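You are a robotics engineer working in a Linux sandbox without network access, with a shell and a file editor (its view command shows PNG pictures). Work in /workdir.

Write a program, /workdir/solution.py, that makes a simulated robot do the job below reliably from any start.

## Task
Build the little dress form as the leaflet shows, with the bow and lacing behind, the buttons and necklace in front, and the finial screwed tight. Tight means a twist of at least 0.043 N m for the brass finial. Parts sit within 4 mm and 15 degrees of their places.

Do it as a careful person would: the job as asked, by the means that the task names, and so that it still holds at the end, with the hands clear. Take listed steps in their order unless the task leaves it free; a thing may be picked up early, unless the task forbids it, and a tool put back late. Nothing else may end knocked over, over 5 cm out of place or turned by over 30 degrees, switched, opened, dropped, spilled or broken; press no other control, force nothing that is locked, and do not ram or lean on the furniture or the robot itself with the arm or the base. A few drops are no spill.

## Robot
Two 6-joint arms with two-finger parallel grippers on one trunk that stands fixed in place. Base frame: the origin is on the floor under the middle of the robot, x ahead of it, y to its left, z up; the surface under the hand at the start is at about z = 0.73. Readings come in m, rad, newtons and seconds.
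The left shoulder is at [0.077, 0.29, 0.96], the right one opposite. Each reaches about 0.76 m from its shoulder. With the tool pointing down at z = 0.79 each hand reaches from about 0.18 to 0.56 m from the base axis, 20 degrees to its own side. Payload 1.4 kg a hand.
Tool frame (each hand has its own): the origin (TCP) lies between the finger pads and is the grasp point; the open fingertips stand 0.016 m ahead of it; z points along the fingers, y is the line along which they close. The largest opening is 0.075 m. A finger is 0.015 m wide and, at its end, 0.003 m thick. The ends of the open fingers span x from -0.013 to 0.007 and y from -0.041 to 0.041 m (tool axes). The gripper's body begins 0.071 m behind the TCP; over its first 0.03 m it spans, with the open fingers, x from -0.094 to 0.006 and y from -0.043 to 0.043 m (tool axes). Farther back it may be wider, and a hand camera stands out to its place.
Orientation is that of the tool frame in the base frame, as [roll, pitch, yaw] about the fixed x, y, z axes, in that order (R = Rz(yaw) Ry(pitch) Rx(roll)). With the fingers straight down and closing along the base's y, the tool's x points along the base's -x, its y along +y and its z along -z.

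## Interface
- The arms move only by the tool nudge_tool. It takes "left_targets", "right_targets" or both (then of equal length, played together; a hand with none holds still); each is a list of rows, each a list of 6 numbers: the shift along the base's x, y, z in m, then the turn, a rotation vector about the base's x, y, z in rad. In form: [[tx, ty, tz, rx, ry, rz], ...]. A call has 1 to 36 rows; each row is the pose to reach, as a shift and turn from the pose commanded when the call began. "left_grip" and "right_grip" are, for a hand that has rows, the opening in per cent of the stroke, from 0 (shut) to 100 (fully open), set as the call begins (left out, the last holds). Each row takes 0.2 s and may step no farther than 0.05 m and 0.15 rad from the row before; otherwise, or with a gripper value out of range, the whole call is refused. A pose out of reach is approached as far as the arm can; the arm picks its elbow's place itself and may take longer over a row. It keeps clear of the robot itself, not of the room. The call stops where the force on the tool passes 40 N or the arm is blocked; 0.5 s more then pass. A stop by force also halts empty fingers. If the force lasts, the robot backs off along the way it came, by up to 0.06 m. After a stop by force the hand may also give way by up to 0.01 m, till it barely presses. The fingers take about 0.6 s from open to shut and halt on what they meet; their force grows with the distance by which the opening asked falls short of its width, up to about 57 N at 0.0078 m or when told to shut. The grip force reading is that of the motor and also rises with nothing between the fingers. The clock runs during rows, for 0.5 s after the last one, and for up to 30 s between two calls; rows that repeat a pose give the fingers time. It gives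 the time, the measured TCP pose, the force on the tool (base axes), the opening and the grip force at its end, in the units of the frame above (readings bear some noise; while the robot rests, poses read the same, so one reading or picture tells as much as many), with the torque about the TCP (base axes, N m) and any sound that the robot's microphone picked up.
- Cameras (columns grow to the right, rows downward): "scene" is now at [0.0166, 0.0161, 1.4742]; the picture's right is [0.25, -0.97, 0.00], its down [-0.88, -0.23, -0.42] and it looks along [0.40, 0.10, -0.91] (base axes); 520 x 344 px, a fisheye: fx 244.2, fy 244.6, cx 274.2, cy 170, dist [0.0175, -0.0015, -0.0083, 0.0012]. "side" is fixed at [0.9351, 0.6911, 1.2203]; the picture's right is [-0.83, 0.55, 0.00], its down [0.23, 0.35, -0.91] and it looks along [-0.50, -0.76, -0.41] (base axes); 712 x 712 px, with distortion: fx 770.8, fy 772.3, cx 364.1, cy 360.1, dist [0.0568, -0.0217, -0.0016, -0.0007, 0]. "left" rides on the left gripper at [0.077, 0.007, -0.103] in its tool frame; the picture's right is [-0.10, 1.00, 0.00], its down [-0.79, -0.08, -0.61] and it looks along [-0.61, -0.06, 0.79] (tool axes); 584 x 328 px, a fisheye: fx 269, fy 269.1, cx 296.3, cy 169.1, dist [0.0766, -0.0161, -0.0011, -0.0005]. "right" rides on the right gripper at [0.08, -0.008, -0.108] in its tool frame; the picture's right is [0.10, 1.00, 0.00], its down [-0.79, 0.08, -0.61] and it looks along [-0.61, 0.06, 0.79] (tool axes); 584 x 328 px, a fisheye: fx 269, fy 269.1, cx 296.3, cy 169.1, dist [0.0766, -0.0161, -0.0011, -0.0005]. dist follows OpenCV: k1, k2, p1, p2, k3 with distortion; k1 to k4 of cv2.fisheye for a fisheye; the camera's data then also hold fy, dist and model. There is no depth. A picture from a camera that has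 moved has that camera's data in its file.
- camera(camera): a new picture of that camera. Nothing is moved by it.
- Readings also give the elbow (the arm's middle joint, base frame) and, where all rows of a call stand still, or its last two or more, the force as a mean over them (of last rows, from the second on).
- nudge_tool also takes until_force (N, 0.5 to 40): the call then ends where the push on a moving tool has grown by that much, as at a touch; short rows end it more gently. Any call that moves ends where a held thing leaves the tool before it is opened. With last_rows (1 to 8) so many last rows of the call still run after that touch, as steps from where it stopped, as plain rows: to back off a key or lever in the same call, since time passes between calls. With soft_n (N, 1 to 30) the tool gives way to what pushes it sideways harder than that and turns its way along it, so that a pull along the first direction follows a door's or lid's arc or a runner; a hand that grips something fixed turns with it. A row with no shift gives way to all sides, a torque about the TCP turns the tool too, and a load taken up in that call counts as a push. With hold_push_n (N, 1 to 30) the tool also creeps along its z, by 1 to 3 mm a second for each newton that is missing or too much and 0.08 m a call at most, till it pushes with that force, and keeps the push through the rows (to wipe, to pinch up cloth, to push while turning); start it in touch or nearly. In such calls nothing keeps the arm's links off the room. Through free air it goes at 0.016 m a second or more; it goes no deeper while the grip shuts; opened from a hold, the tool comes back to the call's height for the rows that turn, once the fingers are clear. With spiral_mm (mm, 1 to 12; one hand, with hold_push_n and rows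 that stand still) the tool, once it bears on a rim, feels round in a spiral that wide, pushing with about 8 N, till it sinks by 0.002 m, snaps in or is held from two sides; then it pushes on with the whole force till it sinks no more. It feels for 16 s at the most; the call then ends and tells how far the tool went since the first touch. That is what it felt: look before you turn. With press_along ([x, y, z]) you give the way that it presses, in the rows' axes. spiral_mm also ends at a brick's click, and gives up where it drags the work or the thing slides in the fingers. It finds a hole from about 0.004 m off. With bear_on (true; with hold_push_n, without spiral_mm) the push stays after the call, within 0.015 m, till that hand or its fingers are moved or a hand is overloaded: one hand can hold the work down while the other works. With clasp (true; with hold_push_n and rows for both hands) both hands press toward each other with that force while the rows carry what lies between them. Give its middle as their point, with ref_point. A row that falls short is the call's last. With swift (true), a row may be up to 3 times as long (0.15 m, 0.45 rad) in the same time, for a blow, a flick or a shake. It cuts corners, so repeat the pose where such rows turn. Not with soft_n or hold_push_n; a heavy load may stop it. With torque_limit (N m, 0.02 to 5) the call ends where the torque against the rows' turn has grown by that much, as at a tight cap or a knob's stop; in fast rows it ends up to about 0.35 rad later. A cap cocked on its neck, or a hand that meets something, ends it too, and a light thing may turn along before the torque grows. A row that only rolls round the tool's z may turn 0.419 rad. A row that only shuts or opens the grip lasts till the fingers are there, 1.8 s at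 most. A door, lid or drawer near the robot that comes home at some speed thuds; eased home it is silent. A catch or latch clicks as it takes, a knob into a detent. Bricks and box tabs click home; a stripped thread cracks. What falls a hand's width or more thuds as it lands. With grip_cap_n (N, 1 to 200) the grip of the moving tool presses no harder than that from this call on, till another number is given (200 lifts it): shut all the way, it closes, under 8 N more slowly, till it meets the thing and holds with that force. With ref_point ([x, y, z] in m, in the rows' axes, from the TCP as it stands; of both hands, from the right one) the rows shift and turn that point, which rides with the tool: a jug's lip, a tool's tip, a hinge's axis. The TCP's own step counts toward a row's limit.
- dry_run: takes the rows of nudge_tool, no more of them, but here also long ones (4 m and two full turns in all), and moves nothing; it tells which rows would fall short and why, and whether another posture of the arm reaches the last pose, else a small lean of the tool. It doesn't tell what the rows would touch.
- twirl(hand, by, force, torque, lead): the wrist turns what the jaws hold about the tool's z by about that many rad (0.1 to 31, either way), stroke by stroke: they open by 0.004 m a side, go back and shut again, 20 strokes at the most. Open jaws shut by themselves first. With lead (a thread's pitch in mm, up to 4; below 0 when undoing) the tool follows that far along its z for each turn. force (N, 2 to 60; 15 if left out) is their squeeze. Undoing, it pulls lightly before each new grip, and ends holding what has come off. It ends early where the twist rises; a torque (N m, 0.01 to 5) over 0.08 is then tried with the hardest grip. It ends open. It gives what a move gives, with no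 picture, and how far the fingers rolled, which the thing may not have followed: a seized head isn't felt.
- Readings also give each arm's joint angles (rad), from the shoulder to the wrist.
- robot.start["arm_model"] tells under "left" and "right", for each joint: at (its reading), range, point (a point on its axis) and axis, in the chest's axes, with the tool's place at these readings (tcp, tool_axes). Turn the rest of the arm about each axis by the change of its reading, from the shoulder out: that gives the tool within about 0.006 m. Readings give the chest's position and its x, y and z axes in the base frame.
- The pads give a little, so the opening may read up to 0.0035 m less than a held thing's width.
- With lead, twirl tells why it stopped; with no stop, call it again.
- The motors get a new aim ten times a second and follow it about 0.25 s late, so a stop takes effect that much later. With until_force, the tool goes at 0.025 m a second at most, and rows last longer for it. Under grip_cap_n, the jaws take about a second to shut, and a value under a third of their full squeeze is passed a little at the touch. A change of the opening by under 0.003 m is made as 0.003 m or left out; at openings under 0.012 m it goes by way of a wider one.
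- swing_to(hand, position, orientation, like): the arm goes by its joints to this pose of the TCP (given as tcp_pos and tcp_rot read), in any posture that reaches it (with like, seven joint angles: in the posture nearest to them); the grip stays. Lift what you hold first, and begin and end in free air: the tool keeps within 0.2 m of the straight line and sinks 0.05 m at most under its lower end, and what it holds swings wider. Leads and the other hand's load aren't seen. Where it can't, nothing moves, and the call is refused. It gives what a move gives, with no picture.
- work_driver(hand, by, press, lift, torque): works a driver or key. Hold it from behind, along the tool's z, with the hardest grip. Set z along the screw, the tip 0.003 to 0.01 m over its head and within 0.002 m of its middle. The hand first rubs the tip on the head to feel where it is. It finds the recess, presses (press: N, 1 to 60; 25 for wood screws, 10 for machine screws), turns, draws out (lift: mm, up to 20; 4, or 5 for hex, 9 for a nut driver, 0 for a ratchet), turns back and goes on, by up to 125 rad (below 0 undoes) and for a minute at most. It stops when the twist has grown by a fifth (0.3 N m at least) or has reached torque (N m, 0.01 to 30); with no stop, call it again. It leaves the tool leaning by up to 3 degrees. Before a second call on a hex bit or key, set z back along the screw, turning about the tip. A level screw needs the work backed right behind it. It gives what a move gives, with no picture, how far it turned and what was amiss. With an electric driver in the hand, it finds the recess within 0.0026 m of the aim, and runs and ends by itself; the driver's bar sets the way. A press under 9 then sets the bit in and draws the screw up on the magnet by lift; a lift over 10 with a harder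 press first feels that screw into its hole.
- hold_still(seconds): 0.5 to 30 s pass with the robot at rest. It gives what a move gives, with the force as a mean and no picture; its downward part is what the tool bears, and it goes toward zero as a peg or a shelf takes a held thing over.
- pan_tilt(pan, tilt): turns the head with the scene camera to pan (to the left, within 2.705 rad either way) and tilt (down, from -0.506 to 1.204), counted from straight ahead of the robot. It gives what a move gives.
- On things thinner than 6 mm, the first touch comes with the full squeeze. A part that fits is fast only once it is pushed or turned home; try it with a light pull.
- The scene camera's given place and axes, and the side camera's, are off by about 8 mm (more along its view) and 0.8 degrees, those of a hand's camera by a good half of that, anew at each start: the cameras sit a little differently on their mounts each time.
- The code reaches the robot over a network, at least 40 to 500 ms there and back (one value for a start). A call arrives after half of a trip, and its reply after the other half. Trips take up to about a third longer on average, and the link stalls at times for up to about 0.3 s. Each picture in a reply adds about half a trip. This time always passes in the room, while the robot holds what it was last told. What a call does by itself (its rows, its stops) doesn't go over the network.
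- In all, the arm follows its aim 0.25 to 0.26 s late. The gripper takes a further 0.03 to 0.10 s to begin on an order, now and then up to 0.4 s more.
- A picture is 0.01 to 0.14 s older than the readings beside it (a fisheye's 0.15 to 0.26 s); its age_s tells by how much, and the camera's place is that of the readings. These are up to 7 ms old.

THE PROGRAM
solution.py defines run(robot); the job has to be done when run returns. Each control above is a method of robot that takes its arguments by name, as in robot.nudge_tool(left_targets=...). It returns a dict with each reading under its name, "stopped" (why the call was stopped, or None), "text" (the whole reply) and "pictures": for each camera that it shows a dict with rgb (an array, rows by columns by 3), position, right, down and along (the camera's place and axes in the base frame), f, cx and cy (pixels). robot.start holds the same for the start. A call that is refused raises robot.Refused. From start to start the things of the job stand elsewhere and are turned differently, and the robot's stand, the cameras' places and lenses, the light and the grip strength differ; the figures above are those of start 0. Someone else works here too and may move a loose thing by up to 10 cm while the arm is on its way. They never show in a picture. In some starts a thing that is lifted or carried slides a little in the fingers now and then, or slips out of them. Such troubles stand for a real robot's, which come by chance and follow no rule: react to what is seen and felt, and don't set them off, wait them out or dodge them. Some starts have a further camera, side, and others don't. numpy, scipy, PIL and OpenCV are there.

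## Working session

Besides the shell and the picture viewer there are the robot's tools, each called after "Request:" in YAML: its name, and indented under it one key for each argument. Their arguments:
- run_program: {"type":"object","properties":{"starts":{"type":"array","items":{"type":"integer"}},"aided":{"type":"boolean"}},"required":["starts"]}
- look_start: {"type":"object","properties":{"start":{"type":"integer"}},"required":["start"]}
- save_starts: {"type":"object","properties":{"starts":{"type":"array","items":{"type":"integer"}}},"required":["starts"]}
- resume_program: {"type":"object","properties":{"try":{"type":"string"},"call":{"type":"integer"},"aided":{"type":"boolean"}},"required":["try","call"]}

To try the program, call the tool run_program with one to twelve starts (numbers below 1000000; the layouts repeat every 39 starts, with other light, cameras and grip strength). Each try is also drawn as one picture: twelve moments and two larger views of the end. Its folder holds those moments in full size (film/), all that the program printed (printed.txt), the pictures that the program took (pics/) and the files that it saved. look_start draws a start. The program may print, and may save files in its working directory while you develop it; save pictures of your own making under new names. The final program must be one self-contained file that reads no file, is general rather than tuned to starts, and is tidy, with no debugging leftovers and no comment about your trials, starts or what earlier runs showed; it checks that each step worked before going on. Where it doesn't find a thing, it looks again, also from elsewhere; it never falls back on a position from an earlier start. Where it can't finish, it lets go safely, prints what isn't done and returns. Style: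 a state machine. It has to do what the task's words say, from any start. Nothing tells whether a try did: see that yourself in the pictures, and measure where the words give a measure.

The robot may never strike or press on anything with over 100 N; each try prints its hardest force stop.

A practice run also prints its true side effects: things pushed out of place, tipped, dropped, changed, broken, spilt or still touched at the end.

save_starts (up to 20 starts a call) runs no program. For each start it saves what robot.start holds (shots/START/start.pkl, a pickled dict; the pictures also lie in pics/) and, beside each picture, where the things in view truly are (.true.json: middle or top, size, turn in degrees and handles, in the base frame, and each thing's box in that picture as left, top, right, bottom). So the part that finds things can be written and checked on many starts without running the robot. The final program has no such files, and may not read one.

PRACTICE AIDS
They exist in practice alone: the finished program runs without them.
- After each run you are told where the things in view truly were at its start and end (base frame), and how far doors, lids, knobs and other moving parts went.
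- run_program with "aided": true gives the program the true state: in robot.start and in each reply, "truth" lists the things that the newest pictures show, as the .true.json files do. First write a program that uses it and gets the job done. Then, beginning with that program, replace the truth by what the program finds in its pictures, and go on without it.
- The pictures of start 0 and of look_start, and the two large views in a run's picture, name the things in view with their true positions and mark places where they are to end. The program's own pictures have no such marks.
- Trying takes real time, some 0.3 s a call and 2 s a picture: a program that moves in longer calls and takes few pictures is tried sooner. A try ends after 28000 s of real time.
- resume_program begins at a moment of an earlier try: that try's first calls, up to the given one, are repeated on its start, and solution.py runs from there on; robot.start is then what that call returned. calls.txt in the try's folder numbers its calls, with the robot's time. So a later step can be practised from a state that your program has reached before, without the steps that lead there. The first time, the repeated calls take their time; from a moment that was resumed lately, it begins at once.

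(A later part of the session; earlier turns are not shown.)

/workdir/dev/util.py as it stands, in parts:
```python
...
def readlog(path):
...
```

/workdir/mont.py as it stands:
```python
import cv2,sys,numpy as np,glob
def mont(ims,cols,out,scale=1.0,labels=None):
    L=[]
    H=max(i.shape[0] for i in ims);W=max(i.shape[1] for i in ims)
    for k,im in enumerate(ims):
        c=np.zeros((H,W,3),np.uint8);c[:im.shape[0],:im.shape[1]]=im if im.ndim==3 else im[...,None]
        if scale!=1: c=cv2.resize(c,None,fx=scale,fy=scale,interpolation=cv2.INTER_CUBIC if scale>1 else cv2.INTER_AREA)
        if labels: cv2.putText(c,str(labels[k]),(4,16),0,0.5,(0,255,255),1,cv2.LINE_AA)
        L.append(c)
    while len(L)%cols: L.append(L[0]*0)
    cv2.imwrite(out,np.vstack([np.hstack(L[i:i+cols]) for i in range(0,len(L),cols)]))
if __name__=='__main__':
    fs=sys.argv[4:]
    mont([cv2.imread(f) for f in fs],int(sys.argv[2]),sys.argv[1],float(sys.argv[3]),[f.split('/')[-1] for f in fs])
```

```bash
cd /workdir/dev; export OMP_NUM_THREADS=1 OPENBLAS_NUM_THREADS=1; python3 - <<'EOF'
from util import *
L=readlog('/workdir/runs/032_start8/log.pkl')
for i in (274,275,276,277,278,279,280,282,285,287):
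    n,k,r=L[i]
    print(i,n,{a:(np.array(b).shape if a.endswith('targets') else b) for a,b in k.items()},r.get('t'),r.get('stopped'))
    if i in(276,277,278): print(r['text'][:1500])
    if n=='camera':
        for t in r.get('truth',[]) or []: print('    ',t['name'],t['centre'],t['yaw'],t['tilt'])
print(np.array(L[276][1]['left_targets'])*[1000,1000,1000,57,57,57])
print(L[275][2]['left_tcp_pos'])
ims=[cv2.resize(L[i][2]['pictures'][L[i][1]['camera']]['rgb'][:,:,::-1],None,fx=1.3,fy=1.3) for i in (274,280,282,285,287,290)]
mont(ims,2,'/tmp/v.png')
EOF
```

```text
274 camera {'camera': 'left'} None None
     cast foot [0.412, -0.036, 0.752] -135.0 0
     turned column [0.412, -0.036, 0.775] 46.0 0
     large skirt hoop [0.412, -0.036, 0.801] -134.0 0
     middle skirt hoop [0.413, -0.036, 0.823] 136.0 0
     small skirt hoop [0.412, -0.036, 0.845] -134.0 0
     hip block [0.416, -0.039, 0.87] -134.0 0
     corset block [0.411, -0.034, 0.9] -134.0 0
     bust block [0.557, 0.215, 0.8] -51.0 0
     neck piece [0.412, -0.165, 0.752] -115.0 0
     brass finial [0.371, -0.146, 0.75] 108.0 0
     teal project board [0.433, -0.057, 0.734] -135.0 0
     dress form leaflet [0.63, -0.258, 0.863] -133.0 0
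275 nudge_tool {'right_targets': (19, 6)} 406.0 None
276 nudge_tool {'left_targets': (16, 6)} 409.2 stopped in row 11 (left hand): the held thing left the tool; the commanded pose is now the measured one
t: 409.2
left_tcp_pos: [0.458, 0.0175, 0.9734]
left_tcp_rot: [-3.13, 0.478, 2.786]
left_ft_force: [-1.9, 0.9, -0.9]
left_wrist_torque: [0.02, 0.01, 0.01]
left_width: 0.0
left_finger_force: 43.8
left_joint angles: [0.634, 0.593, 0.0, 1.105, 0.977, 1.686, 0.248]
left_elbow: [0.1949, 0.201, 1.1791]
right_tcp_pos: [0.2103, -0.3938, 1.0205]
right_tcp_rot: [3.119, 0.155, 2.822]
right_ft_force: [0.5, -0.7, -0.2]
right_wrist_torque: [0.0, 0.0, 0.0]
right_width: 0.0747
right_finger_force: 0.0
right_joint angles: [-0.555, -0.314, 0.0, 1.911, 1.4, 1.513, -0.232]
right_elbow: [0.0071, -0.2671, 1.2109]
left joints allow a turn about the tool's z of: [2.269, -1.745]
chest position: [0.0001, -0.0, 0.9599]
chest axes: [[1.0, 0.0, 0.0], [0.0, 1.0, 0.0], [0.0, 0.0, 1.0]]
head pan, tilt: [-0.148, 0.998]
stopped in row 11 (left hand): the held thing left the tool; the commanded pose is now the measured one
277 nudge_tool {'left_targets': (1, 6), 'left_grip': 40.0} 410.2 None
t: 410.2
left_tcp_pos: [0.4579, 0.0174, 0.9735]
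left_tcp_rot: [-3.13, 0.478, 2.786]
left_ft_force: [-1.1, 0.7, -0.6]
left_mean force: [-0.75, 0.62, -0.02]
left_wrist_torque: [-0.02, -0.02, 0.04]
left_width: 0.03
left_finger_force: 0.1
left_joint angles: [0.634, 0.593, 0.0, 1.105, 0.977, 1.686, 0.248]
left_elbow: [0.1949, 0.201, 1.1791]
right_tcp_pos: [0.2103, -0.3938, 1.0205]
right_tcp_rot: [3.119, 0.155, 2.822]
right_ft_force: [-0.2, -1.2, 0.7]
right_mean force: [0.11, -0.6, 0.45]
right_wrist_torque: [0.01, -0.02, 0.02]
right_width: 0.0747
right_finger_force: 0.1
right_joint angles: [-0.555, -0.314, 0.0, 1.911, 1.4, 1.513, -0.232]
right_elbow: [0.0071, -0.2671, 1.2109]
left joints allow a turn about the tool's z of: [2.269, -1.745]
chest position: [0.0001, -0.0, 0.9599]
chest axes: [[1.0, 0.0, 0.0], [0.0, 1.0, 0.0], [0.0, 0.0, 1.0]]
head pan, tilt: [-0.148, 0.998]
278 nudge_tool {'left_targets': (17, 6)} 414.2 None
t: 414.2
left_tcp_pos: [0.2134, 0.3886, 1.0217]
left_tcp_rot: [-3.088, 0.162, -2.73]
left_ft_force: [2.4, -0.1, 0.7]
left_wrist_torque: [0.04, 0.01, 0.0]
left_width: 0.03
left_finger_force: 0.0
left_joint angles: [-0.56, -0.318, 0.0, 1.909, 1.398, 1.492, -0.147]
left_elbow: [0.0069, 0.267, 1.211]
right_tcp_pos: [0.2104, -0.3939, 1.0206]
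right_tcp_rot: [3.119, 0.155, 2.822]
right_ft_force: [-0.2, -1.2, -0.1]
right_wrist_torque: [0.0, 0.02, 0.01]
right_width: 0.0747
right_finger_force: 0.1
right_joint angles: [-0.555, -0.314, 0.0, 1.911, 1.4, 1.513, -0.232]
right_elbow: [0.0071, -0.2671, 1.2109]
left joints allow a turn about the tool's z of: [2.094, -2.443]
chest position: [0.0001, -0.0, 0.9599]
chest axes: [[1.0, 0.0, 0.0], [0.0, 1.0, 0.0], [0.0, 0.0, 1.0]]
head pan, tilt: [-0.148, 0.998]
279 nudge_tool {'left_targets': (17, 6), 'left_grip': 100.0} 418.4 None
280 camera {'camera': 'left'} None None
     cast foot [0.412, -0.036, 0.752] -135.0 0
     turned column [0.412, -0.037, 0.775] 46.0 0
     large skirt hoop [0.411, -0.037, 0.801] -134.0 0
     middle skirt hoop [0.412, -0.037, 0.823] 136.0 0
     small skirt hoop [0.411, -0.037, 0.845] -134.0 0
     hip block [0.415, -0.04, 0.87] -133.0 0
     corset block [0.409, -0.035, 0.9] -134.0 0
     bust block [0.545, 0.032, 0.757] -7.0 100
     neck piece [0.412, -0.165, 0.752] -115.0 0
     brass finial [0.371, -0.146, 0.75] 108.0 0
     teal project board [0.433, -0.057, 0.734] -135.0 0
     dress form leaflet [0.63, -0.258, 0.863] -133.0 0
282 camera {'camera': 'left'} None None
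     cast foot [0.412, -0.036, 0.752] -135.0 0
     turned column [0.412, -0.037, 0.775] 46.0 0
     large skirt hoop [0.411, -0.037, 0.801] -134.0 0
     middle skirt hoop [0.412, -0.037, 0.823] 136.0 0
     small skirt hoop [0.411, -0.037, 0.845] -134.0 0
     hip block [0.415, -0.04, 0.87] -133.0 0
     corset block [0.409, -0.035, 0.9] -134.0 0
     bust block [0.545, 0.032, 0.757] -7.0 100
     neck piece [0.412, -0.165, 0.752] -115.0 0
     brass finial [0.371, -0.146, 0.75] 108.0 0
     teal project board [0.433, -0.057, 0.734] -135.0 0
     dress form leaflet [0.63, -0.258, 0.863] -133.0 0
285 camera {'camera': 'right'} None None
     cast foot [0.412, -0.036, 0.752] -135.0 0
     turned column [0.412, -0.037, 0.775] 46.0 0
     large skirt hoop [0.411, -0.037, 0.801] -134.0 0
     middle skirt hoop [0.412, -0.037, 0.823] 136.0 0
     small skirt hoop [0.411, -0.037, 0.845] -134.0 0
     hip block [0.415, -0.04, 0.87] -133.0 0
     corset block [0.409, -0.035, 0.9] -134.0 0
     bust block [0.545, 0.032, 0.757] -7.0 100
     neck piece [0.412, -0.165, 0.752] -115.0 0
     brass finial [0.371, -0.146, 0.75] 108.0 0
     teal project board [0.433, -0.057, 0.734] -135.0 0
     dress form leaflet [0.63, -0.258, 0.863] -133.0 0
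287 camera {'camera': 'right'} None None
     cast foot [0.412, -0.036, 0.752] -135.0 0
     turned column [0.412, -0.037, 0.775] 46.0 0
     large skirt hoop [0.411, -0.037, 0.801] -134.0 0
     middle skirt hoop [0.412, -0.037, 0.823] 136.0 0
     small skirt hoop [0.411, -0.037, 0.845] -134.0 0
     hip block [0.415, -0.04, 0.87] -133.0 0
     corset block [0.409, -0.035, 0.9] -134.0 0
     bust block [0.545, 0.032, 0.757] -7.0 100
     neck piece [0.412, -0.165, 0.752] -115.0 0
     brass finial [0.371, -0.146, 0.75] 108.0 0
     dress form leaflet [0.63, -0.258, 0.863] -133.0 0
     teal project board [0.433, -0.057, 0.734] -135.0 0
[[  -0.46  -10.23    3.81   -0.27    0.52   -2.01]
 [  -4.07  -26.28   13.79   -0.54    0.86   -6.24]
 [ -10.66  -49.7    28.96   -0.85    1.27  -12.64]
 [ -19.88  -75.56   46.48   -1.1     1.6   -20.  ]
 [ -30.75 -100.24   63.99   -1.24    1.77  -27.37]
 [ -43.19 -123.71   81.42   -1.29    1.78  -34.73]
 [ -57.07 -145.92   98.75   -1.25    1.64  -42.09]
 [ -72.29 -166.82  115.94   -1.14    1.34  -49.45]
 [ -87.76 -185.28  132.     -0.96    0.91  -56.37]
 [ -99.47 -197.75  143.42   -0.79    0.5   -61.33]
 [-109.16 -207.24  152.48   -0.64    0.12  -65.28]
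 [-119.91 -216.98  162.16   -0.46   -0.35  -69.52]
 [-132.06 -227.1   172.7    -0.23   -0.93  -74.16]
 [-143.2  -237.96  171.64   -2.06    0.06  -80.8 ]
 [-149.58 -244.05  171.1    -3.27    0.51  -84.65]
 [-149.58 -244.05  171.1    -3.27    0.51  -84.65]]
[0.5592, 0.2185, 0.8268]
```

View /workdir/runs/032_start8/film.png

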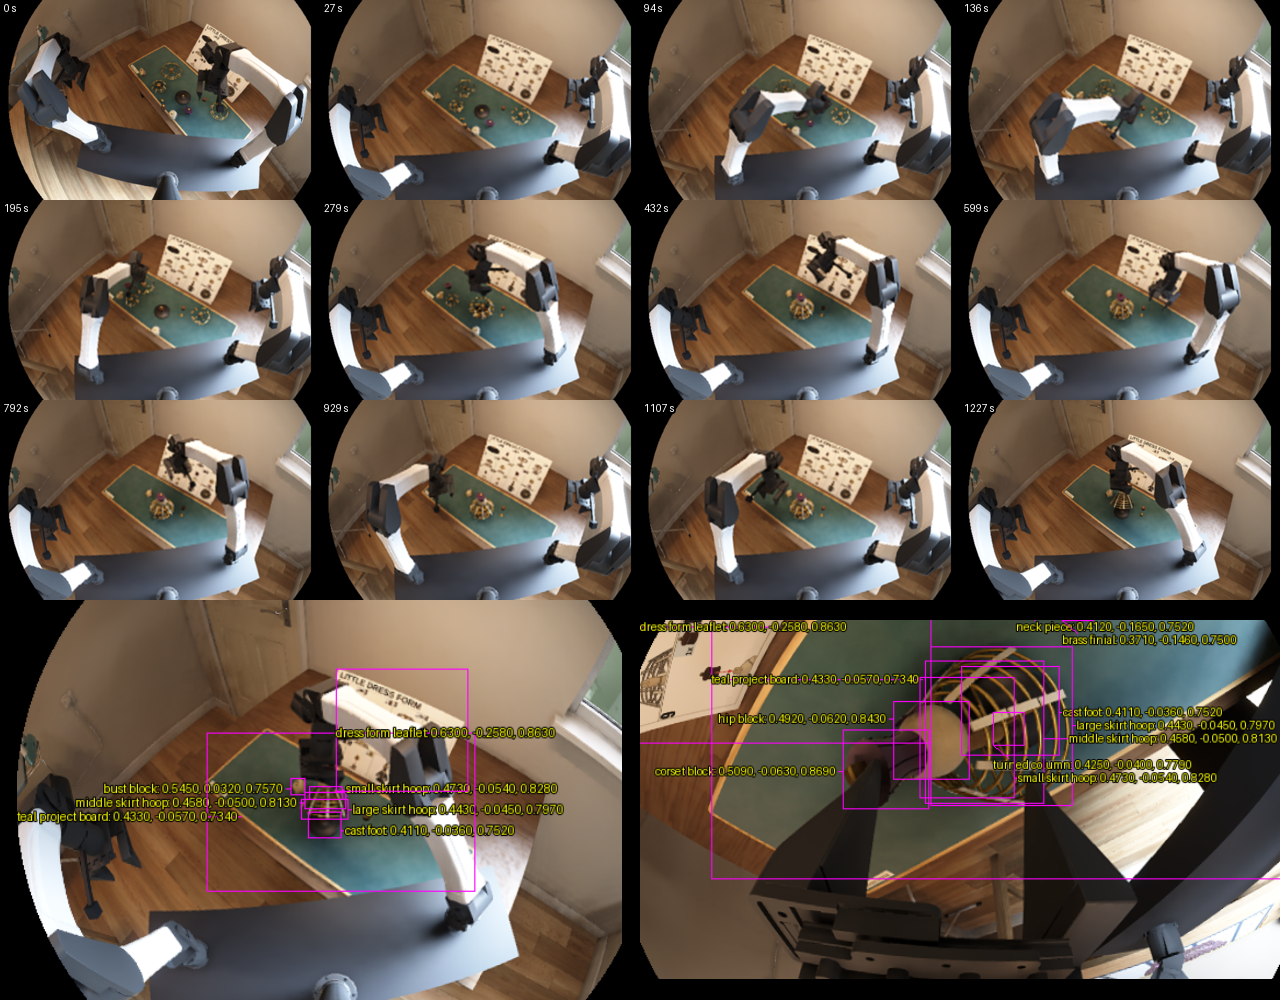

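```bash
cd /workdir; awk -F'[][ ]' '$2>=485' runs/032_start8/notes.txt | cut -c1-300 | tail -60; tail -12 runs/032_start8/calls.txt | cut -c1-250
```

```text
[485 t1030 c280] travel l off [ 0.2 -0.   0.  -0.3 -0.  -0. ]
[486 t1033 c280] travel r off [ 0.  -0.3  0.1  0.3 -0.1 -0. ]
[488 t1036 c280] travel r off [-0.  -0.1  0.3 -0.3  0.1  0.4]
[489 t1036 c287] found bus:0.79
[489 t1036 c288] STATE decide 
[489 t1036 c290] STATE recover the bust is out of reach as it seems to lie @decide:2587 < g:2733
[490 t1049 c290] travel r off [ 0.7  0.1 -0.2 -0.1  0.4  0.5]
[490 t1049 c290] STATE examine 
[490 t1049 c290] STATE decide 
[490 t1049 c290] STATE search 
[491 t1053 c290] travel l off [-0.1 -0.4  0.7 -0.4 -0.1  0.1]
[493 t1055 c290] travel l off [ 0.   0.1 -0.2  0.2 -0.2 -0.1]
[495 t1060 c290] travel l off [ 0.5  0.1  0.1 -0.4  0.3  0.7]
[496 t1063 c290] travel r off [-0.  -0.2  0.1  0.2 -0.6 -0.2]
[498 t1065 c290] travel r off [-0.1 -0.2  0.4 -0.6  0.1  0.2]
[499 t1065 c314] found col:0.52 lar:0.16(MISSING) mid:0.20(MISSING) sma:0.28(MISSING) hip:0.53 cor:0.55 bus:0.77
[499 t1065 c315] STATE decide 
[499 t1065 c315] STATE survey 
[500 t1094 c315] travel r off [-0.2  0.2 -0.2 -0.2 -0.1 -0.2]
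[501 t1097 c315] travel l off [ 0.1 -0.2  0.4 -0.3 -0.1  0.1]
[503 t1100 c315] travel l off [-0.  -0.3  0.2 -0.2 -0.1  0.1]
[505 t1104 c315] travel l off [-0.1  0.1 -0.4  0.4 -0.3 -0.3]
[507 t1107 c315] travel l off [-0.1  0.2  0.1 -0.2  0.1  0.2]
[509 t1110 c315] travel l off [-0.   0.3 -0.7  0.6 -0.1 -0.1]
[511 t1114 c315] travel l off [ 0.1 -0.2  0.2 -0.1  0.1  0.1]
[512 t1116 c315] travel r off [-0.  -0.2  0.2  0.  -0.3 -0.2]
[514 t1119 c315] travel r off [-0.1  0.2 -0.  -0.2  0.1 -0.1]
[516 t1121 c315] travel r off [ 0.1 -0.2  0.1  0.  -0.2 -0.2]
[518 t1125 c315] travel r off [-0.1 -0.3  0.4 -0.3 -0.   0.2]
[520 t1128 c315] travel r off [-0.2  0.   0.  -0.3 -0.  -0. ]
[521 t1128 c322] calibrate 0.9548928999550602
[521 t1128 c344] found lar:0.14(MISSING) mid:0.16(MISSING) sma:0.15(MISSING)
[521 t1128 c346] STATE decide 
[521 t1128 c346] STATE survey 
[522 t1162 c346] travel r off [ 0.3 -0.2  0.2 -0.1  0.1  0.2]
[523 t1166 c346] travel l off [-0.  -0.3  0.3 -0.1  0.2  0. ]
[525 t1168 c346] travel l off [ 0.  -0.3  0.5 -0.4 -0.2  0.1]
[527 t1172 c346] travel l off [-0.2  0.3 -0.2 -0.  -0.   0.2]
[529 t1175 c346] travel l off [-0.  -0.1  0.1 -0.1 -0.1 -0.4]
[531 t1178 c346] travel l off [ 0.1  0.2 -0.8  0.4  0.1 -0.1]
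[533 t1182 c346] travel l off [ 0.2 -0.1  0.2 -0.3  0.4  0.3]
[534 t1184 c346] travel r off [-0.  -0.   0.1 -0.  -0.1  0. ]
[536 t1187 c346] travel r off [-0.5  0.1 -0.2  0.3  0.2 -0.4]
[538 t1190 c346] travel r off [ 0.4 -0.2  0.2 -0.2 -0.1  0.5]
[540 t1193 c346] travel r off [-0.2 -0.5  0.1  7.4  3.1 -1.8]
[542 t1197 c346] travel r off [ -0.5  10.3 -18.    9.6  -0.4   0.3]
[543 t1197 c353] calibrate 0.9548687939900452
[543 t1197 c366] found lar:0.18(MISSING) mid:0.17(MISSING) sma:0.18(MISSING)
[543 t1197 c367] STATE decide 
[543 t1197 c367] STATE survey 
[544 t1219 c367] travel r off [ 60.9  75.2 -72.4   6.5  -6.4 -47.9]
[545 t1222 c368] travel l off [-0.1 -0.   0.1  0.2  0.3  0. ]
[546 t1222 c368] STATE recover a move was refused: row 1 steps farther than a row can; nothing moved @command:1483 < follow:1508 < travel:1521 < g:2733 < park:1544 < survey:1598 < survey:2550 < g:2733
[547 t1226 c368] travel l off [-0.2 -0.2  0.2 -0.2 -0.3 -0.3]
[547 t1226 c368] STATE recover a move was refused: row 1 steps farther than a row can; nothing moved @command:1483 < follow:1508 < travel:1521 < g:2733 < park:1544 < recover:2661 < g:2733
[547 t1226 c368] STATE recover a move was refused: row 1 steps farther than a row can; nothing moved @command:1483 < follow:1508 < travel:1521 < g:2733 < park:1544 < recover:2661 < g:2733
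[547 t1226 c368] STATE recover a move was refused: row 1 steps farther than a row can; nothing moved @command:1483 < follow:1508 < travel:1521 < g:2733 < park:1544 < recover:2661 < g:2733
[547 t1226 c368] STATE finish 
[547 t1226 c368] END rss 343 wall 2025
536 1187.0 s nudge_tool
537 1187.1 s camera
538 1189.5 s nudge_tool
539 1189.6 s camera
540 1192.7 s nudge_tool
541 1192.8 s camera
542 1197.0 s nudge_tool
543 1197.0 s camera
544 1218.8 s nudge_tool
545 1222.4 s nudge_tool
546 1222.5 s camera
547 1226.3 s nudge_tool
```

View /tmp/v.png

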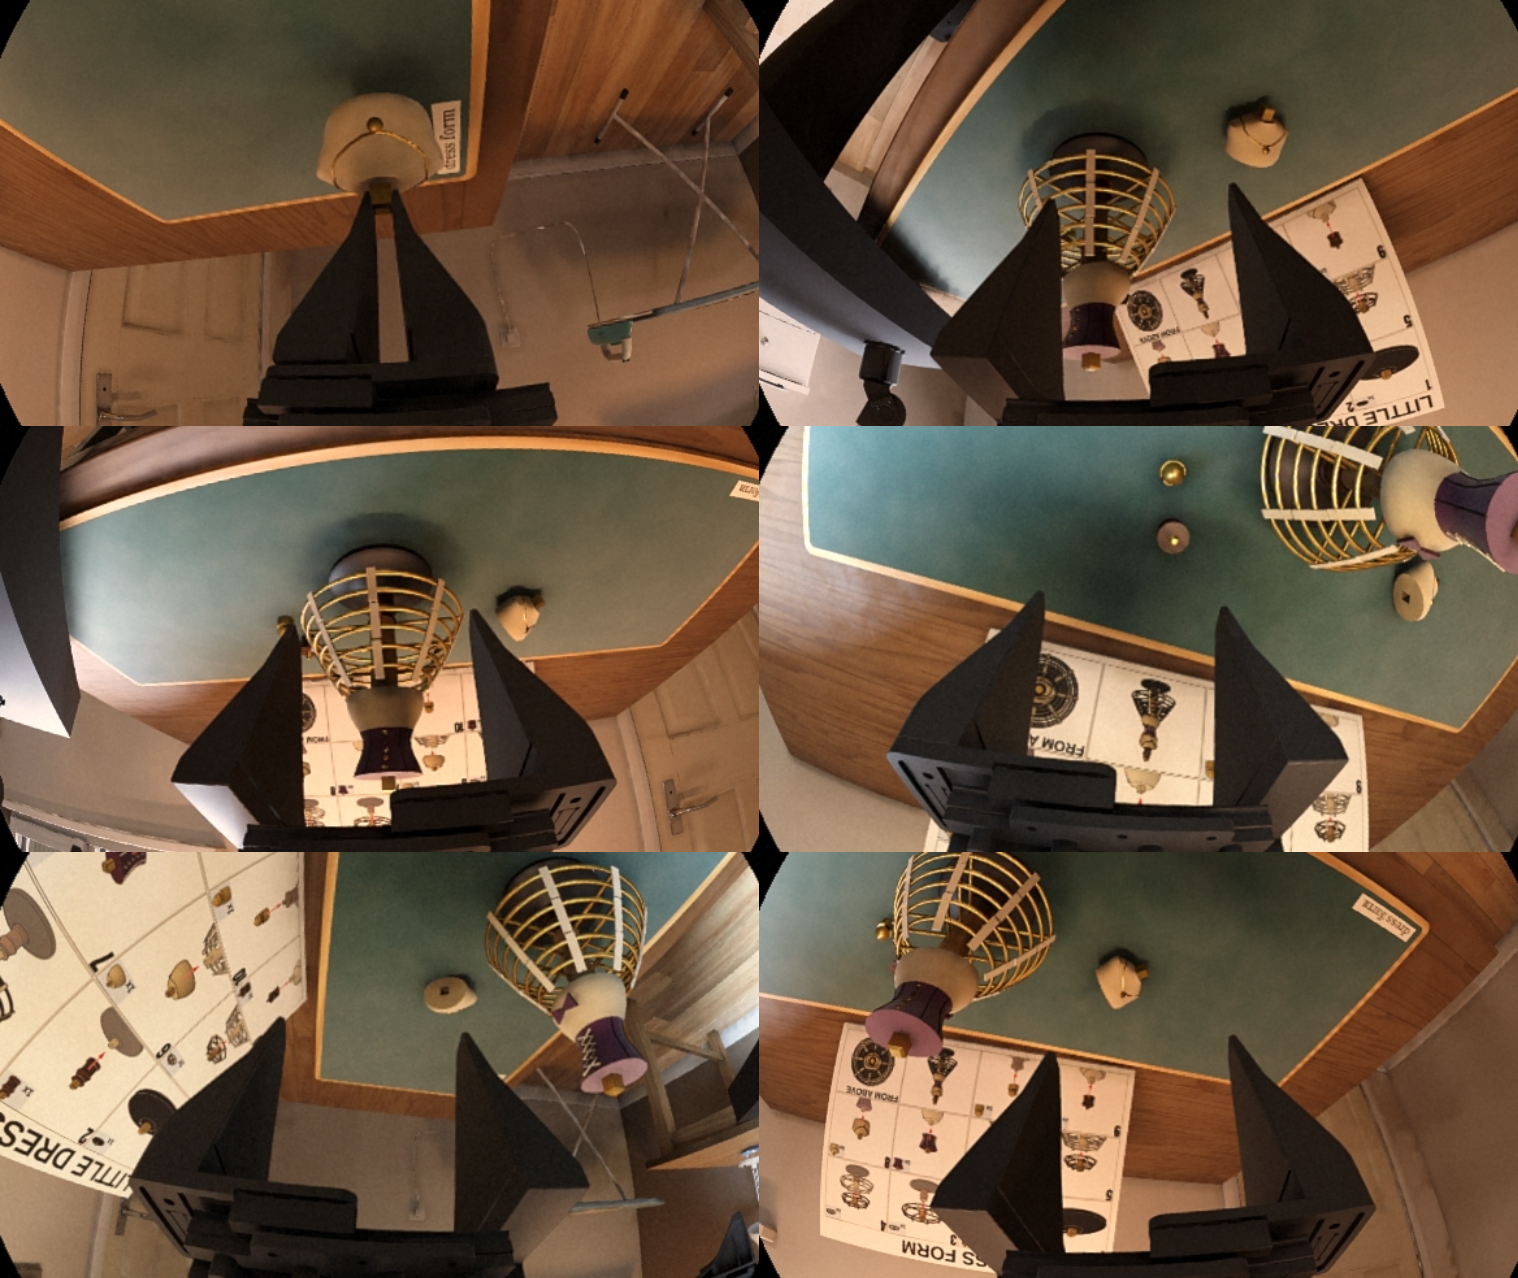

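```bash
cd /workdir; cat src/55_search.py src/20_kinematics.py
```

```text
# ---------------------------------------------------------------------------------------
# Finding the board and the parts where nothing is known of their places.
# ---------------------------------------------------------------------------------------

def find_board(belief, view):
    """Sets the board on the most teal rectangle of the head's picture; tells if that fits."""
    cell, half = 0.006, 125
    x, y = np.meshgrid(*[np.arange(-half, half + 1) * cell] * 2)
    middle = np.array([0.45, 0.0, BOARD_TOP])
    points = np.stack([x, y, 0 * x], -1).reshape(-1, 3) + middle
    view.aim(belief)
    logs = np.log(sample(view.image, view.pixels(points)) + 10)
    teal = np.clip((logs[:, 1] - logs[:, 0] + 0.04) / 0.1, -1, 1) * view.sees(points)
    teal = teal.reshape(x.shape).astype(np.float32)
    size, best = tuple(int(2 * h / cell) | 1 for h in BAIZE_HALF), (0.0, None)
    for yaw in np.arange(-180, 0, 1.5) * DEG:
        turn = spin(yaw)[:2, :2]
        warp = np.c_[turn, half - turn @ (half, half)]
        turned = cv2.warpAffine(teal, warp, teal.shape, flags=cv2.INTER_LINEAR | cv2.WARP_INVERSE_MAP)
        _, score, _, spot = cv2.minMaxLoc(cv2.blur(turned, size, borderType=cv2.BORDER_CONSTANT))
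        if score > best[0]:
            best = score, shift(middle + np.r_[turn @ (np.array(spot) - half) * cell, 0]) @ spin(yaw)
    if best[0] < 0.1:
        return False
    belief.put("board", best[1], sigmas(20, 0.5, 0.03, 2.5))
    return mean_support(fit_edges(belief, view, ["board"])) > SUPPORT_NEEDED


def calibrate(belief, views):
    """Corrects the belief by the board in some views, in the order that fits them best."""
    best, best_support = None, 0.0
    random = np.random.default_rng(0)
    for attempt in range(8):
        trial = belief.copy()
        for index in random.permutation(len(views)):
            track(trial, views[index])
        support = np.mean([mean_support(fit_edges(at(trial, view), view, ["board"])) for view in views])
        if support > best_support:
            best, best_support = trial, support
        if attempt >= 2 and best_support > 0.85:
            break
    if best:
        belief.restore(at(best, views[-1]))
    return best_support


def forget_unseen(belief, views):
    """Forgets the parts that some views should show but don't, and all that is built on them."""
    trial = belief.copy()
    loosen_form(trial, 3)
    sightings = [track(trial, view) for view in views] if belief.parts() else []
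    for name in belief.parts():
        supports = [seen[name].support for seen in sightings
                    if name in seen and seen[name].points > 25 and seen[name].share > 0.5]
        if (len(supports) > 1 and max(supports) < 0.55) or belief.parent[name] not in belief.value:
            belief.forget(name)


def at(belief, view):
    """A copy of the belief with the arms as they were in a view."""
    twin = belief.copy()
    for hand, posture in view.postures.items():
        twin.move_arm(hand, posture)
    return twin


TILE = np.stack(grid(*[np.arange(-20, 21, 2) * MM] * 2), -1)
Rest = namedtuple("Rest", "frame sigma")
Guess = namedtuple("Guess", "score name frame sigma")


def lying_poses(name):
    """The poses in which a part can lie on its side, with its middle over the origin."""
    shape, leans = SHAPES[name], np.arange(0, 360 if name in FACED else 180, 2) * DEG
    z = np.linspace(0, shape.rows[-1, 0], 100)
    a, b, y = (np.interp(z, shape.rows[:, 0], shape.rows[:, i]) for i in (1, 2, 3))
    centre = np.average(np.c_[0 * z, y, z], 0, a * b)
    frames = spin(leans, (1, 0, 0)) @ shift(-HEIGHT[name] / 2 * UP)
    lowest = carry(frames, shape.edges[:, :3])[..., 2].min(-1)
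    heights = carry(frames, centre[None])[:, 0, 2] - lowest
    stable = (heights == ndimage.minimum_filter1d(heights, 9)) & (abs(abs(wrap(leans)) - 1.9) < 0.8)
    return (shift(np.outer(-lowest, UP)) @ frames)[stable]


LYING_POSES = {name: lying_poses(name) for name in ORDER[1:] if name not in CAGES}


def is_lying(frame):
    return lean_of(frame) > 1


def rests_of(name, tumbled):
    """Ways for a part to rest on a level top, with its middle over the origin."""
    steps = {"neck": 1, "finial": 1, "foot": 3, "column": 3}.get(name, 5 if name in CAGES else 6)
    span = np.pi if name in FACED else np.pi / 2
    rests = [Rest(spin(yaw), sigmas(3, 0.3, 0.2, 0 if steps == 1 else 12))
             for yaw in np.arange(steps) * span / steps]
    for frame in LYING_POSES.get(name, ()) if tumbled or name == "finial" else ():
        rests += [Rest(spin(yaw) @ frame, sigmas(3, 1, 6 if name in FACED else 4, 12))
                  for yaw in np.arange(12) * np.pi / 6]
    return rests


def rests_at(name, spot, tumbled):
    """The poses, in the board's frame, that a part may have near a spot."""
    level, beyond, rests = rests_of(name, tumbled), abs(spot) - BOARD_HALF, []
    if beyond.max() < 0.01:
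        rests += level
    if beyond.max() > -0.005:
        rests += [Rest(shift(-BOARD_THICKNESS * UP) @ frame, sigma) for frame, sigma in level]
    if -0.012 < beyond.max() < RADIUS[name] + 0.005 and RADIUS[name] > 0.015:
        outward = np.r_[np.sign(spot) * (beyond == beyond.max()), 0]
        tipped = shift(-3 * MM * UP) @ spin(BOARD_THICKNESS / RADIUS[name], np.cross(UP, outward))
        rests += [Rest(tipped @ frame, sigmas(3, 2, 5, 12)) for frame, _ in level if lean_of(frame) < 0.1]
    return [Rest(shift(np.r_[spot, 0]) @ frame, sigma) for frame, sigma in rests]


def edge_charts(view, by_hue):
    """For eight directions, how much each pixel looks like an edge across that direction."""
    image = cv2.GaussianBlur(view.image, (0, 0), 0.7)
    image = hues(image) if by_hue else (image / 255) ** 1.9
    dx, dy = (cv2.Sobel(image, -1, *order, scale=1 / 8) for order in ((1, 0), (0, 1)))
    level = 0.45 if by_hue else cv2.GaussianBlur(image.mean(-1), (0, 0), 3) + 0.012
    size = np.sqrt(dot(dx, dx) + dot(dy, dy)) / level
    angle = np.arctan2(2 * dot(dx, dy), dot(dx, dx) - dot(dy, dy)) / 2
    shown = view.shows(np.stack(np.meshgrid(*map(np.arange, view.lens.size)), -1))
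    charts = []
    for direction in np.arange(8) * np.pi / 8:
        chart = (np.minimum(4 * size, 1) ** 2 * np.cos(angle - direction) ** 10).astype(np.float32)
        chart = cv2.GaussianBlur(cv2.dilate(chart, np.ones((3, 3), np.uint8)), (0, 0), 1.0)
        charts.append(np.where(shown, chart, 0.35))
    return np.array(charts, np.float16)


class Search:
    """Looks for missing parts in some views: by blobs, then by outlines, then by full fits."""

    def __init__(self, belief, views):
        self.belief, self.board = belief, belief.place("board")
        self.views = [copy.copy(view) for view in views]
        for view in self.views:
            own = at(belief, view)
            fit_edges(own, view, ["board"])
            view.aim(own)
            view.masks = [view.pixels(carry(own.place(name), SHAPES[name].edges[:, :3])) for name in own.parts()]
            view.aim(own)
            view.frame = self.board @ invert(own.place("board")) @ view.frame
        self.charts = {}
        self.cells = np.stack(np.meshgrid(np.arange(-0.54, 0.54, 2 * MM), np.arange(-0.23, 0.17, 2 * MM)), -1)
        self.points = carry(self.board, np.dstack([self.cells, np.full(self.cells.shape[:2], 0.008)]))
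        self.busy = self.busy_map()

    def busy_map(self):
        """Where the views show edges both along and across the board, which its rim doesn't."""
        total, weights = 0.0, 10.0
        for view in self.views:
            logs = np.log(sample(cv2.GaussianBlur(view.image, (0, 0), 0.8), view.pixels(self.points)) + 15)
            shown = view.sees(self.points.reshape(-1, 3)).reshape(logs.shape[:2])
            shown = ndimage.minimum_filter(shown, 5)
            changes = [ndimage.maximum_filter(shown * length(np.roll(logs, 2, axis) - np.roll(logs, -2, axis)), 5)
                       for axis in (0, 1)]
            weight = shown / length(self.points - view.frame[:3, 3]) ** 4
            total, weights = total + weight * np.minimum(np.min(changes, 0) / 0.5, 1), weights + weight
        return total / weights

    def blobs(self, name):
        """Spots that are busy all over the size of a part and not taken by another."""
        busy = self.busy.copy()
        for other in self.belief.parts():
            busy[part_gap(other, self.belief.place(other), self.points) < 4 * MM] = 0
        busy, spots = cv2.GaussianBlur(busy, (0, 0), 0.55 * RADIUS[name] / (2 * MM)), []
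        while len(spots) < (8 if RADIUS[name] > 0.04 else 18) and busy.max() > 0.35:
            spots.append(self.cells[np.unravel_index(busy.argmax(), busy.shape)])
            busy[length(self.cells - spots[-1]) < max(0.025, 0.8 * RADIUS[name])] = 0
        return spots

    def best_views(self, name, spot, count):
        """The numbers of the views that would show a part at a spot best."""
        points = np.vstack([np.eye(3), -np.eye(3)]) * (RADIUS[name], RADIUS[name], 0.018)
        points = carry(self.board, points + np.r_[spot, 0.018])
        worth = np.array([view.sees(points).mean() ** 3 / length(view.frame[:3, 3] - points[0]) ** 2
                          for view in self.views])
        return [i for i in np.argsort(-worth)[:count] if worth[i] > max(0.2 * worth.max(), 2.0)]

    def outline_scores(self, name, frame, number):
        """How well a part's outline lies on the edges of a view, for each shift within a tile."""
        view, frame = self.views[number], self.board @ frame
        contour = SHAPES[name].contour(carry(invert(frame), view.frame[:3, 3]))
        along = np.cumsum(contour.spacing * (contour.kind != CREASE))
        chosen = np.searchsorted(along, (np.arange(60) + 0.5) / 60 * along[-1])
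        points, normals = carry(frame, contour.points[chosen]), contour.normals[chosen] @ frame[:3, :3].T
        onward = np.cross(normals, unit(view.frame[:3, 3] - points))
        pixels = view.pixels(points + MM * np.array(np.broadcast_arrays(0.0, *self.board[:3, :2].T, onward)))
        slopes = (pixels[1:] - pixels[0]) / MM
        direction = np.round(np.arctan2(slopes[2, :, 0], -slopes[2, :, 1]) * 8 / np.pi).astype(int) % 8
        moved = pixels[0] + (TILE @ slopes[:2].reshape(2, -1)).reshape(-1, 60, 2) + 0.5
        column, row = moved.clip(0, view.lens.size - 1).astype(int).transpose(2, 0, 1)
        key = number, name == "finial"
        if key not in self.charts:
            self.charts[key] = edge_charts(view, key[1])
        return self.charts[key][direction, row, column].mean(1, np.float32)

    def is_taken(self, name, frame):
        """Whether a part in this pose would reach into one that has been found."""
        middle = carry(self.board @ frame, HEIGHT[name] / 2 * UP)
        return any(part_gap(other, self.belief.place(other), middle) < min(0.5 * RADIUS[name], 0.012)
                   for other in self.belief.parts())

    def guesses(self, name, tumbled):
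        """The few poses in which a part's outline fits best."""
        found, chosen, most = [], [], 8 if name == "finial" or tumbled else 3
        for spot in self.blobs(name):
            numbers = self.best_views(name, spot, 3)
            for frame, sigma in rests_at(name, spot, tumbled) if numbers else ():
                scores = np.mean([self.outline_scores(name, frame, number) for number in numbers], 0)
                found.append(Guess(scores.max(), name, shift(np.r_[TILE[scores.argmax()], 0]) @ frame, sigma))
        found.sort(key=lambda guess: -guess.score)
        for guess in found:
            near = sum(length(guess.frame[:2, 3] - other.frame[:2, 3]) < 0.025 for other in chosen)
            if (len(chosen) < 2 * most and near < most and guess.score > 0.85 * found[0].score
                    and not self.is_taken(name, guess.frame)):
                chosen.append(guess)
        if name in FACED:
            chosen += [guess._replace(frame=guess.frame @ spin(np.pi)) for guess in chosen
                       if not is_lying(guess.frame)]
        return chosen

    def checked(self, guess):
        """The guess after a fit to the edges, scored by how closely they bear it out."""
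        trial, name = self.belief.copy(), guess.name
        trial.put(name, guess.frame, guess.sigma, "board")
        views = [copy.copy(self.views[i]) for i in self.best_views(name, guess.frame[:2, 3], 4)]
        for view in views:
            trial = at(trial, view)
            fit_edges(trial, view, [name])
        trial.put(name, trial.value[name], sigmas(0.3, 0.1, 0.1, 0.5), "board")
        seen = [sighting for view in views for sighting in fit_edges(at(trial, view), view, [name]).values()]
        score = sum(s.closeness * s.points for s in seen) / (sum(s.points for s in seen) + 5)
        return guess._replace(score=score, frame=trial.value[name])

    def find(self, tumbled, least):
        """Puts those of the missing parts that it finds into the belief, the large ones first."""
        self.log = []
        for group in (CAGES, ["foot"], FACED, ["column", "neck"], ["finial"]):
            guesses = [self.checked(guess) for name in group if name not in self.belief.value
                       for guess in self.guesses(name, tumbled)]
            self.log += guesses
            for score, name, frame, sigma in sorted(guesses, key=lambda guess: -guess.score):
                clear = score > least * (0.8 if name == "finial" else 1)
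                if clear and name not in self.belief.value and not self.is_taken(name, frame):
                    self.belief.put(name, frame, sigma / 2, "board")


# ---------------------------------------------------------------------------------------
# The arms' kinematics and bulk.
# ---------------------------------------------------------------------------------------

SIDE = {"left": 1, "right": -1}
OTHER = {"left": "right", "right": "left"}
JOINTS_READ = [0, 1, 3, 4, 5, 6]
JOINT_LOW = np.array([-1.9, -1.3, 0.42, -1.536, 0.035, -2.059])
JOINT_HIGH = np.array([1.9, 2.059, 2.95, 1.536, 3.107, 2.059])
UPPER_ARM, FOREARM, FOREARM_BEND = 0.264, np.hypot(0.245, 0.06), np.arctan2(0.06, 0.245)
SHOULDER_OUT, WRIST_LINK = 0.02, 0.074
WRIST_IN_TOOL = np.array([-0.044, 0.0, -0.1663])
LINK_WEIGHTS = 9.81 * np.array([0.0, 1.47, 0.98, 0.47, 0.4, 0.7])
STROKE = 0.075

Chain = namedtuple("Chain", "tool pivots axes")


def arm_base(side):
    return np.array([0.06, 0.3 * side, 0.96])


def forward(side, q):
    """The tool's pose and each joint's pivot and axis at the joint angles q."""
    cos, sin = np.cos, np.sin
    q1, q2, q3, q4, q5, q6 = np.moveaxis(np.asarray(q, float)[..., None], -2, 0)
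    out = np.concatenate([cos(q1), -side * sin(q1), 0 * q1], -1)
    across = np.concatenate([side * sin(q1), cos(q1), 0 * q1], -1)
    shoulder = arm_base(side) + SHOULDER_OUT * out
    elbow = shoulder + UPPER_ARM * (sin(q2) * out + cos(q2) * UP)
    slope = q2 + q3 - FOREARM_BEND
    knuckle = elbow + FOREARM * (sin(slope) * out + cos(slope) * UP)
    pitch = q2 + q3 + q4
    link, hinge = sin(pitch) * out + cos(pitch) * UP, cos(pitch) * out - sin(pitch) * UP
    wrist = knuckle + WRIST_LINK * link
    z = sin(q5) * link - side * cos(q5) * across
    flank = sin(q5) * across + side * cos(q5) * link
    x, y = cos(q6) * hinge - side * sin(q6) * flank, cos(q6) * flank + side * sin(q6) * hinge
    turn = np.stack([x, y, z], -1)
    pivots = np.stack([arm_base(side) + 0 * out, shoulder, elbow, knuckle, wrist, wrist], -2)
    axes = np.stack([-side * UP + 0 * out, across, across, across, -side * hinge, -side * z], -2)
    return Chain(pose(turn, wrist - turn @ WRIST_IN_TOOL), pivots, axes)


def inverse(side, tool):
    """The joint angles that reach a tool pose; NaN where it is too far."""
    x, z = tool[..., :3, 0], tool[..., :3, 2]
    wrist = tool[..., :3, 3] + tool[..., :3, :3] @ WRIST_IN_TOOL - arm_base(side)
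    out = unit(wrist * [1, 1, 0])
    across = np.cross(UP, out)
    sideways = dot(z, across)
    link = unit(z - sideways[..., None] * across)
    knuckle = wrist - WRIST_LINK * link
    reach, height = dot(knuckle, out) - SHOULDER_OUT, knuckle[..., 2]
    fold = (reach**2 + height**2 - UPPER_ARM**2 - FOREARM**2) / (2 * UPPER_ARM * FOREARM)
    fold = np.where(abs(fold) < 1, np.arccos(np.clip(fold, -1, 1)), np.nan)
    q2 = np.arctan2(reach, height) - np.arctan2(FOREARM * np.sin(fold),
                                                UPPER_ARM + FOREARM * np.cos(fold))
    q3 = fold + FOREARM_BEND
    pitch = np.arctan2(dot(link, out), link[..., 2]) % (2 * np.pi)
    hinge = np.cross(across, link)
    roll = np.arctan2(dot(x, np.cross(z, hinge)), dot(x, hinge))
    return np.stack([-side * np.arctan2(out[..., 1], out[..., 0]), q2, q3, pitch - q2 - q3,
                     np.pi / 2 + side * np.arcsin(np.clip(sideways, -1, 1)), -side * roll], -1)


def joint_room(q):
    """How far the nearest joint is from the end of its range; below zero out of reach."""
    return np.nan_to_num(np.minimum(q - JOINT_LOW, JOINT_HIGH - q).min(-1), nan=-1.0)


def gravity_torques(chain):
    pivots, ahead = chain.pivots, chain.tool[..., None, :3, 2]
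    centres = np.concatenate([(pivots[..., :4, :] + pivots[..., 1:5, :]) / 2,
                              pivots[..., 4:, :] + [[0.02], [0.08]] * ahead], -2)
    moments = np.flip(np.cumsum(np.flip(centres * LINK_WEIGHTS[:, None], -2), -2), -2)
    borne = np.cumsum(LINK_WEIGHTS[::-1])[::-1]
    return dot(chain.axes, np.cross(moments - pivots * borne[:, None], -UP))


def camera_mount(side):
    along, right = np.array([-0.6095, -0.0595 * side, 0.7905]), np.array([-0.0975 * side, 0.9953, 0])
    turn = rot(rotvec(np.stack([right, np.cross(along, right), along], -1)))
    return pose(turn, [0.0798, 0.0078 * side, -0.108])


# Balls (x, y, z, radius in mm, tool frame) that fill a shut finger and the rest of the hand.
FINGER_BALLS = MM * np.array([
    (4.5, 1.5, 14.5, 1.5), (-3, 1.5, 14.5, 1.5), (4, 2.2, 6, 2.5), (-10, 2.2, 6, 2.5),
    (3, 3, -4, 4), (-8, 3, -4, 4), (-18, 3, -4, 4), (1, 4.5, -16, 6), (-13, 4.5, -16, 6),
    (-27, 4.5, -16, 6), (-2, 8, -30, 10), (-21, 8, -30, 10), (-39, 8, -30, 10),
    (-5, 12, -45, 14), (-30, 12, -45, 14), (-55, 12, -45, 14),
    (-7, 13, -63, 16), (-32, 13, -63, 16), (-57, 13, -63, 16), (-80, 13, -63, 16)])
HAND_BALLS = MM * np.array(
    [(x, y, -84, 21) for x in (-8, -44, -80) for y in (-33, 0, 33)]
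    + [(-44, 0, -112, 35), (-44, 0, -142, 36), (-44, 0, -172, 42), (-82, 0, -106, 21),
       (5, 0, -118, 11), (26, 0, -116, 11), (47, 0, -114, 11), (66, 0, -112, 14),
       (84, 0, -112, 25)])


def hand_balls(width):
    finger = FINGER_BALLS + [0, width / 2, 0, 0]
    return np.vstack([finger, finger * [1, -1, 1, 1], HAND_BALLS])


def arm_balls(side, q, riders):
    """Centres and radii of balls round the arm's links and of those that ride on its tool."""
    chain = forward(side, q)
    _, shoulder, elbow, knuckle, wrist, _ = np.moveaxis(chain.pivots, -2, 0)
    hinge = side * chain.axes[..., 4, :]
    crook = elbow + 0.06 * np.cross(unit(knuckle - elbow), chain.axes[..., 2, :])
    links = [wrist + 0.052 * hinge, knuckle + 0.03 * hinge, knuckle, elbow]
    links += [crook + share * (knuckle - crook) for share in (0.1, 0.35, 0.6, 0.8)]
    links += [shoulder + share * (elbow - shoulder) for share in (0.5, 0.75)]
    radii = np.r_[riders[:, 3], 0.042, 0.04, 0.045, 0.055, [0.046] * 6]
    return np.concatenate([carry(chain.tool, riders[:, :3]), np.stack(links, -2)], -2), radii
```

```bash
cd /workdir; for d in runs/02[5-9]_* runs/03*; do if [ -f $d/notes.txt ]; then n=$(grep -c "stopped in row.*held thing left" $d/notes.txt); f=$(grep -c "STATE fetch" $d/notes.txt); echo "$d fetches $f slips $n  $(grep 'stopped in row' $d/notes.txt | cut -c1-100 | head -3 | tr '\n' '|')"; fi; done
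```

```text
runs/025_start1 fetches 0 slips 0  
runs/026_start1 fetches 9 slips 1  [246 t414 c57] STATE recover the right arm stopped: stopped in row 5 (right hand): the held thing le|
runs/027_start1 fetches 7 slips 0  
runs/028_start0 fetches 14 slips 0  
runs/028_start10 fetches 15 slips 0  
runs/028_start2 fetches 14 slips 0  
runs/028_start24 fetches 17 slips 0  
runs/028_start5 fetches 9 slips 0  
runs/028_start7 fetches 20 slips 0  
runs/029_start1 fetches 10 slips 0  
runs/029_start39 fetches 16 slips 0  
runs/029_start52 fetches 10 slips 0  
runs/029_start56 fetches 10 slips 0  
runs/029_start65 fetches 13 slips 0  
runs/029_start76 fetches 13 slips 0  
runs/030_start46 fetches 11 slips 0  
runs/030_start58 fetches 11 slips 0  
runs/030_start62 fetches 12 slips 0  
runs/030_start67 fetches 11 slips 0  
runs/030_start71 fetches 11 slips 0  
runs/030_start76 fetches 11 slips 0  
runs/031_start3 fetches 13 slips 0  
runs/031_start4 fetches 14 slips 0  
runs/031_start6 fetches 6 slips 0  
runs/031_start67 fetches 11 slips 0  
runs/031_start8 fetches 14 slips 0  
runs/031_start9 fetches 12 slips 0  
runs/032_start11 fetches 11 slips 0  
runs/032_start12 fetches 11 slips 0  
runs/032_start14 fetches 10 slips 0  
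runs/032_start6 fetches 15 slips 1  [60 t123 c42] STATE recover the left arm stopped: stopped in row 5 (left hand): the held thing left |
runs/032_start8 fetches 11 slips 1  [276 t409 c85] STATE recover the left arm stopped: stopped in row 11 (left hand): the held thing lef|
runs/032_start9 fetches 14 slips 1  [59 t132 c45] STATE recover the left arm stopped: stopped in row 5 (left hand): the held thing left |
```

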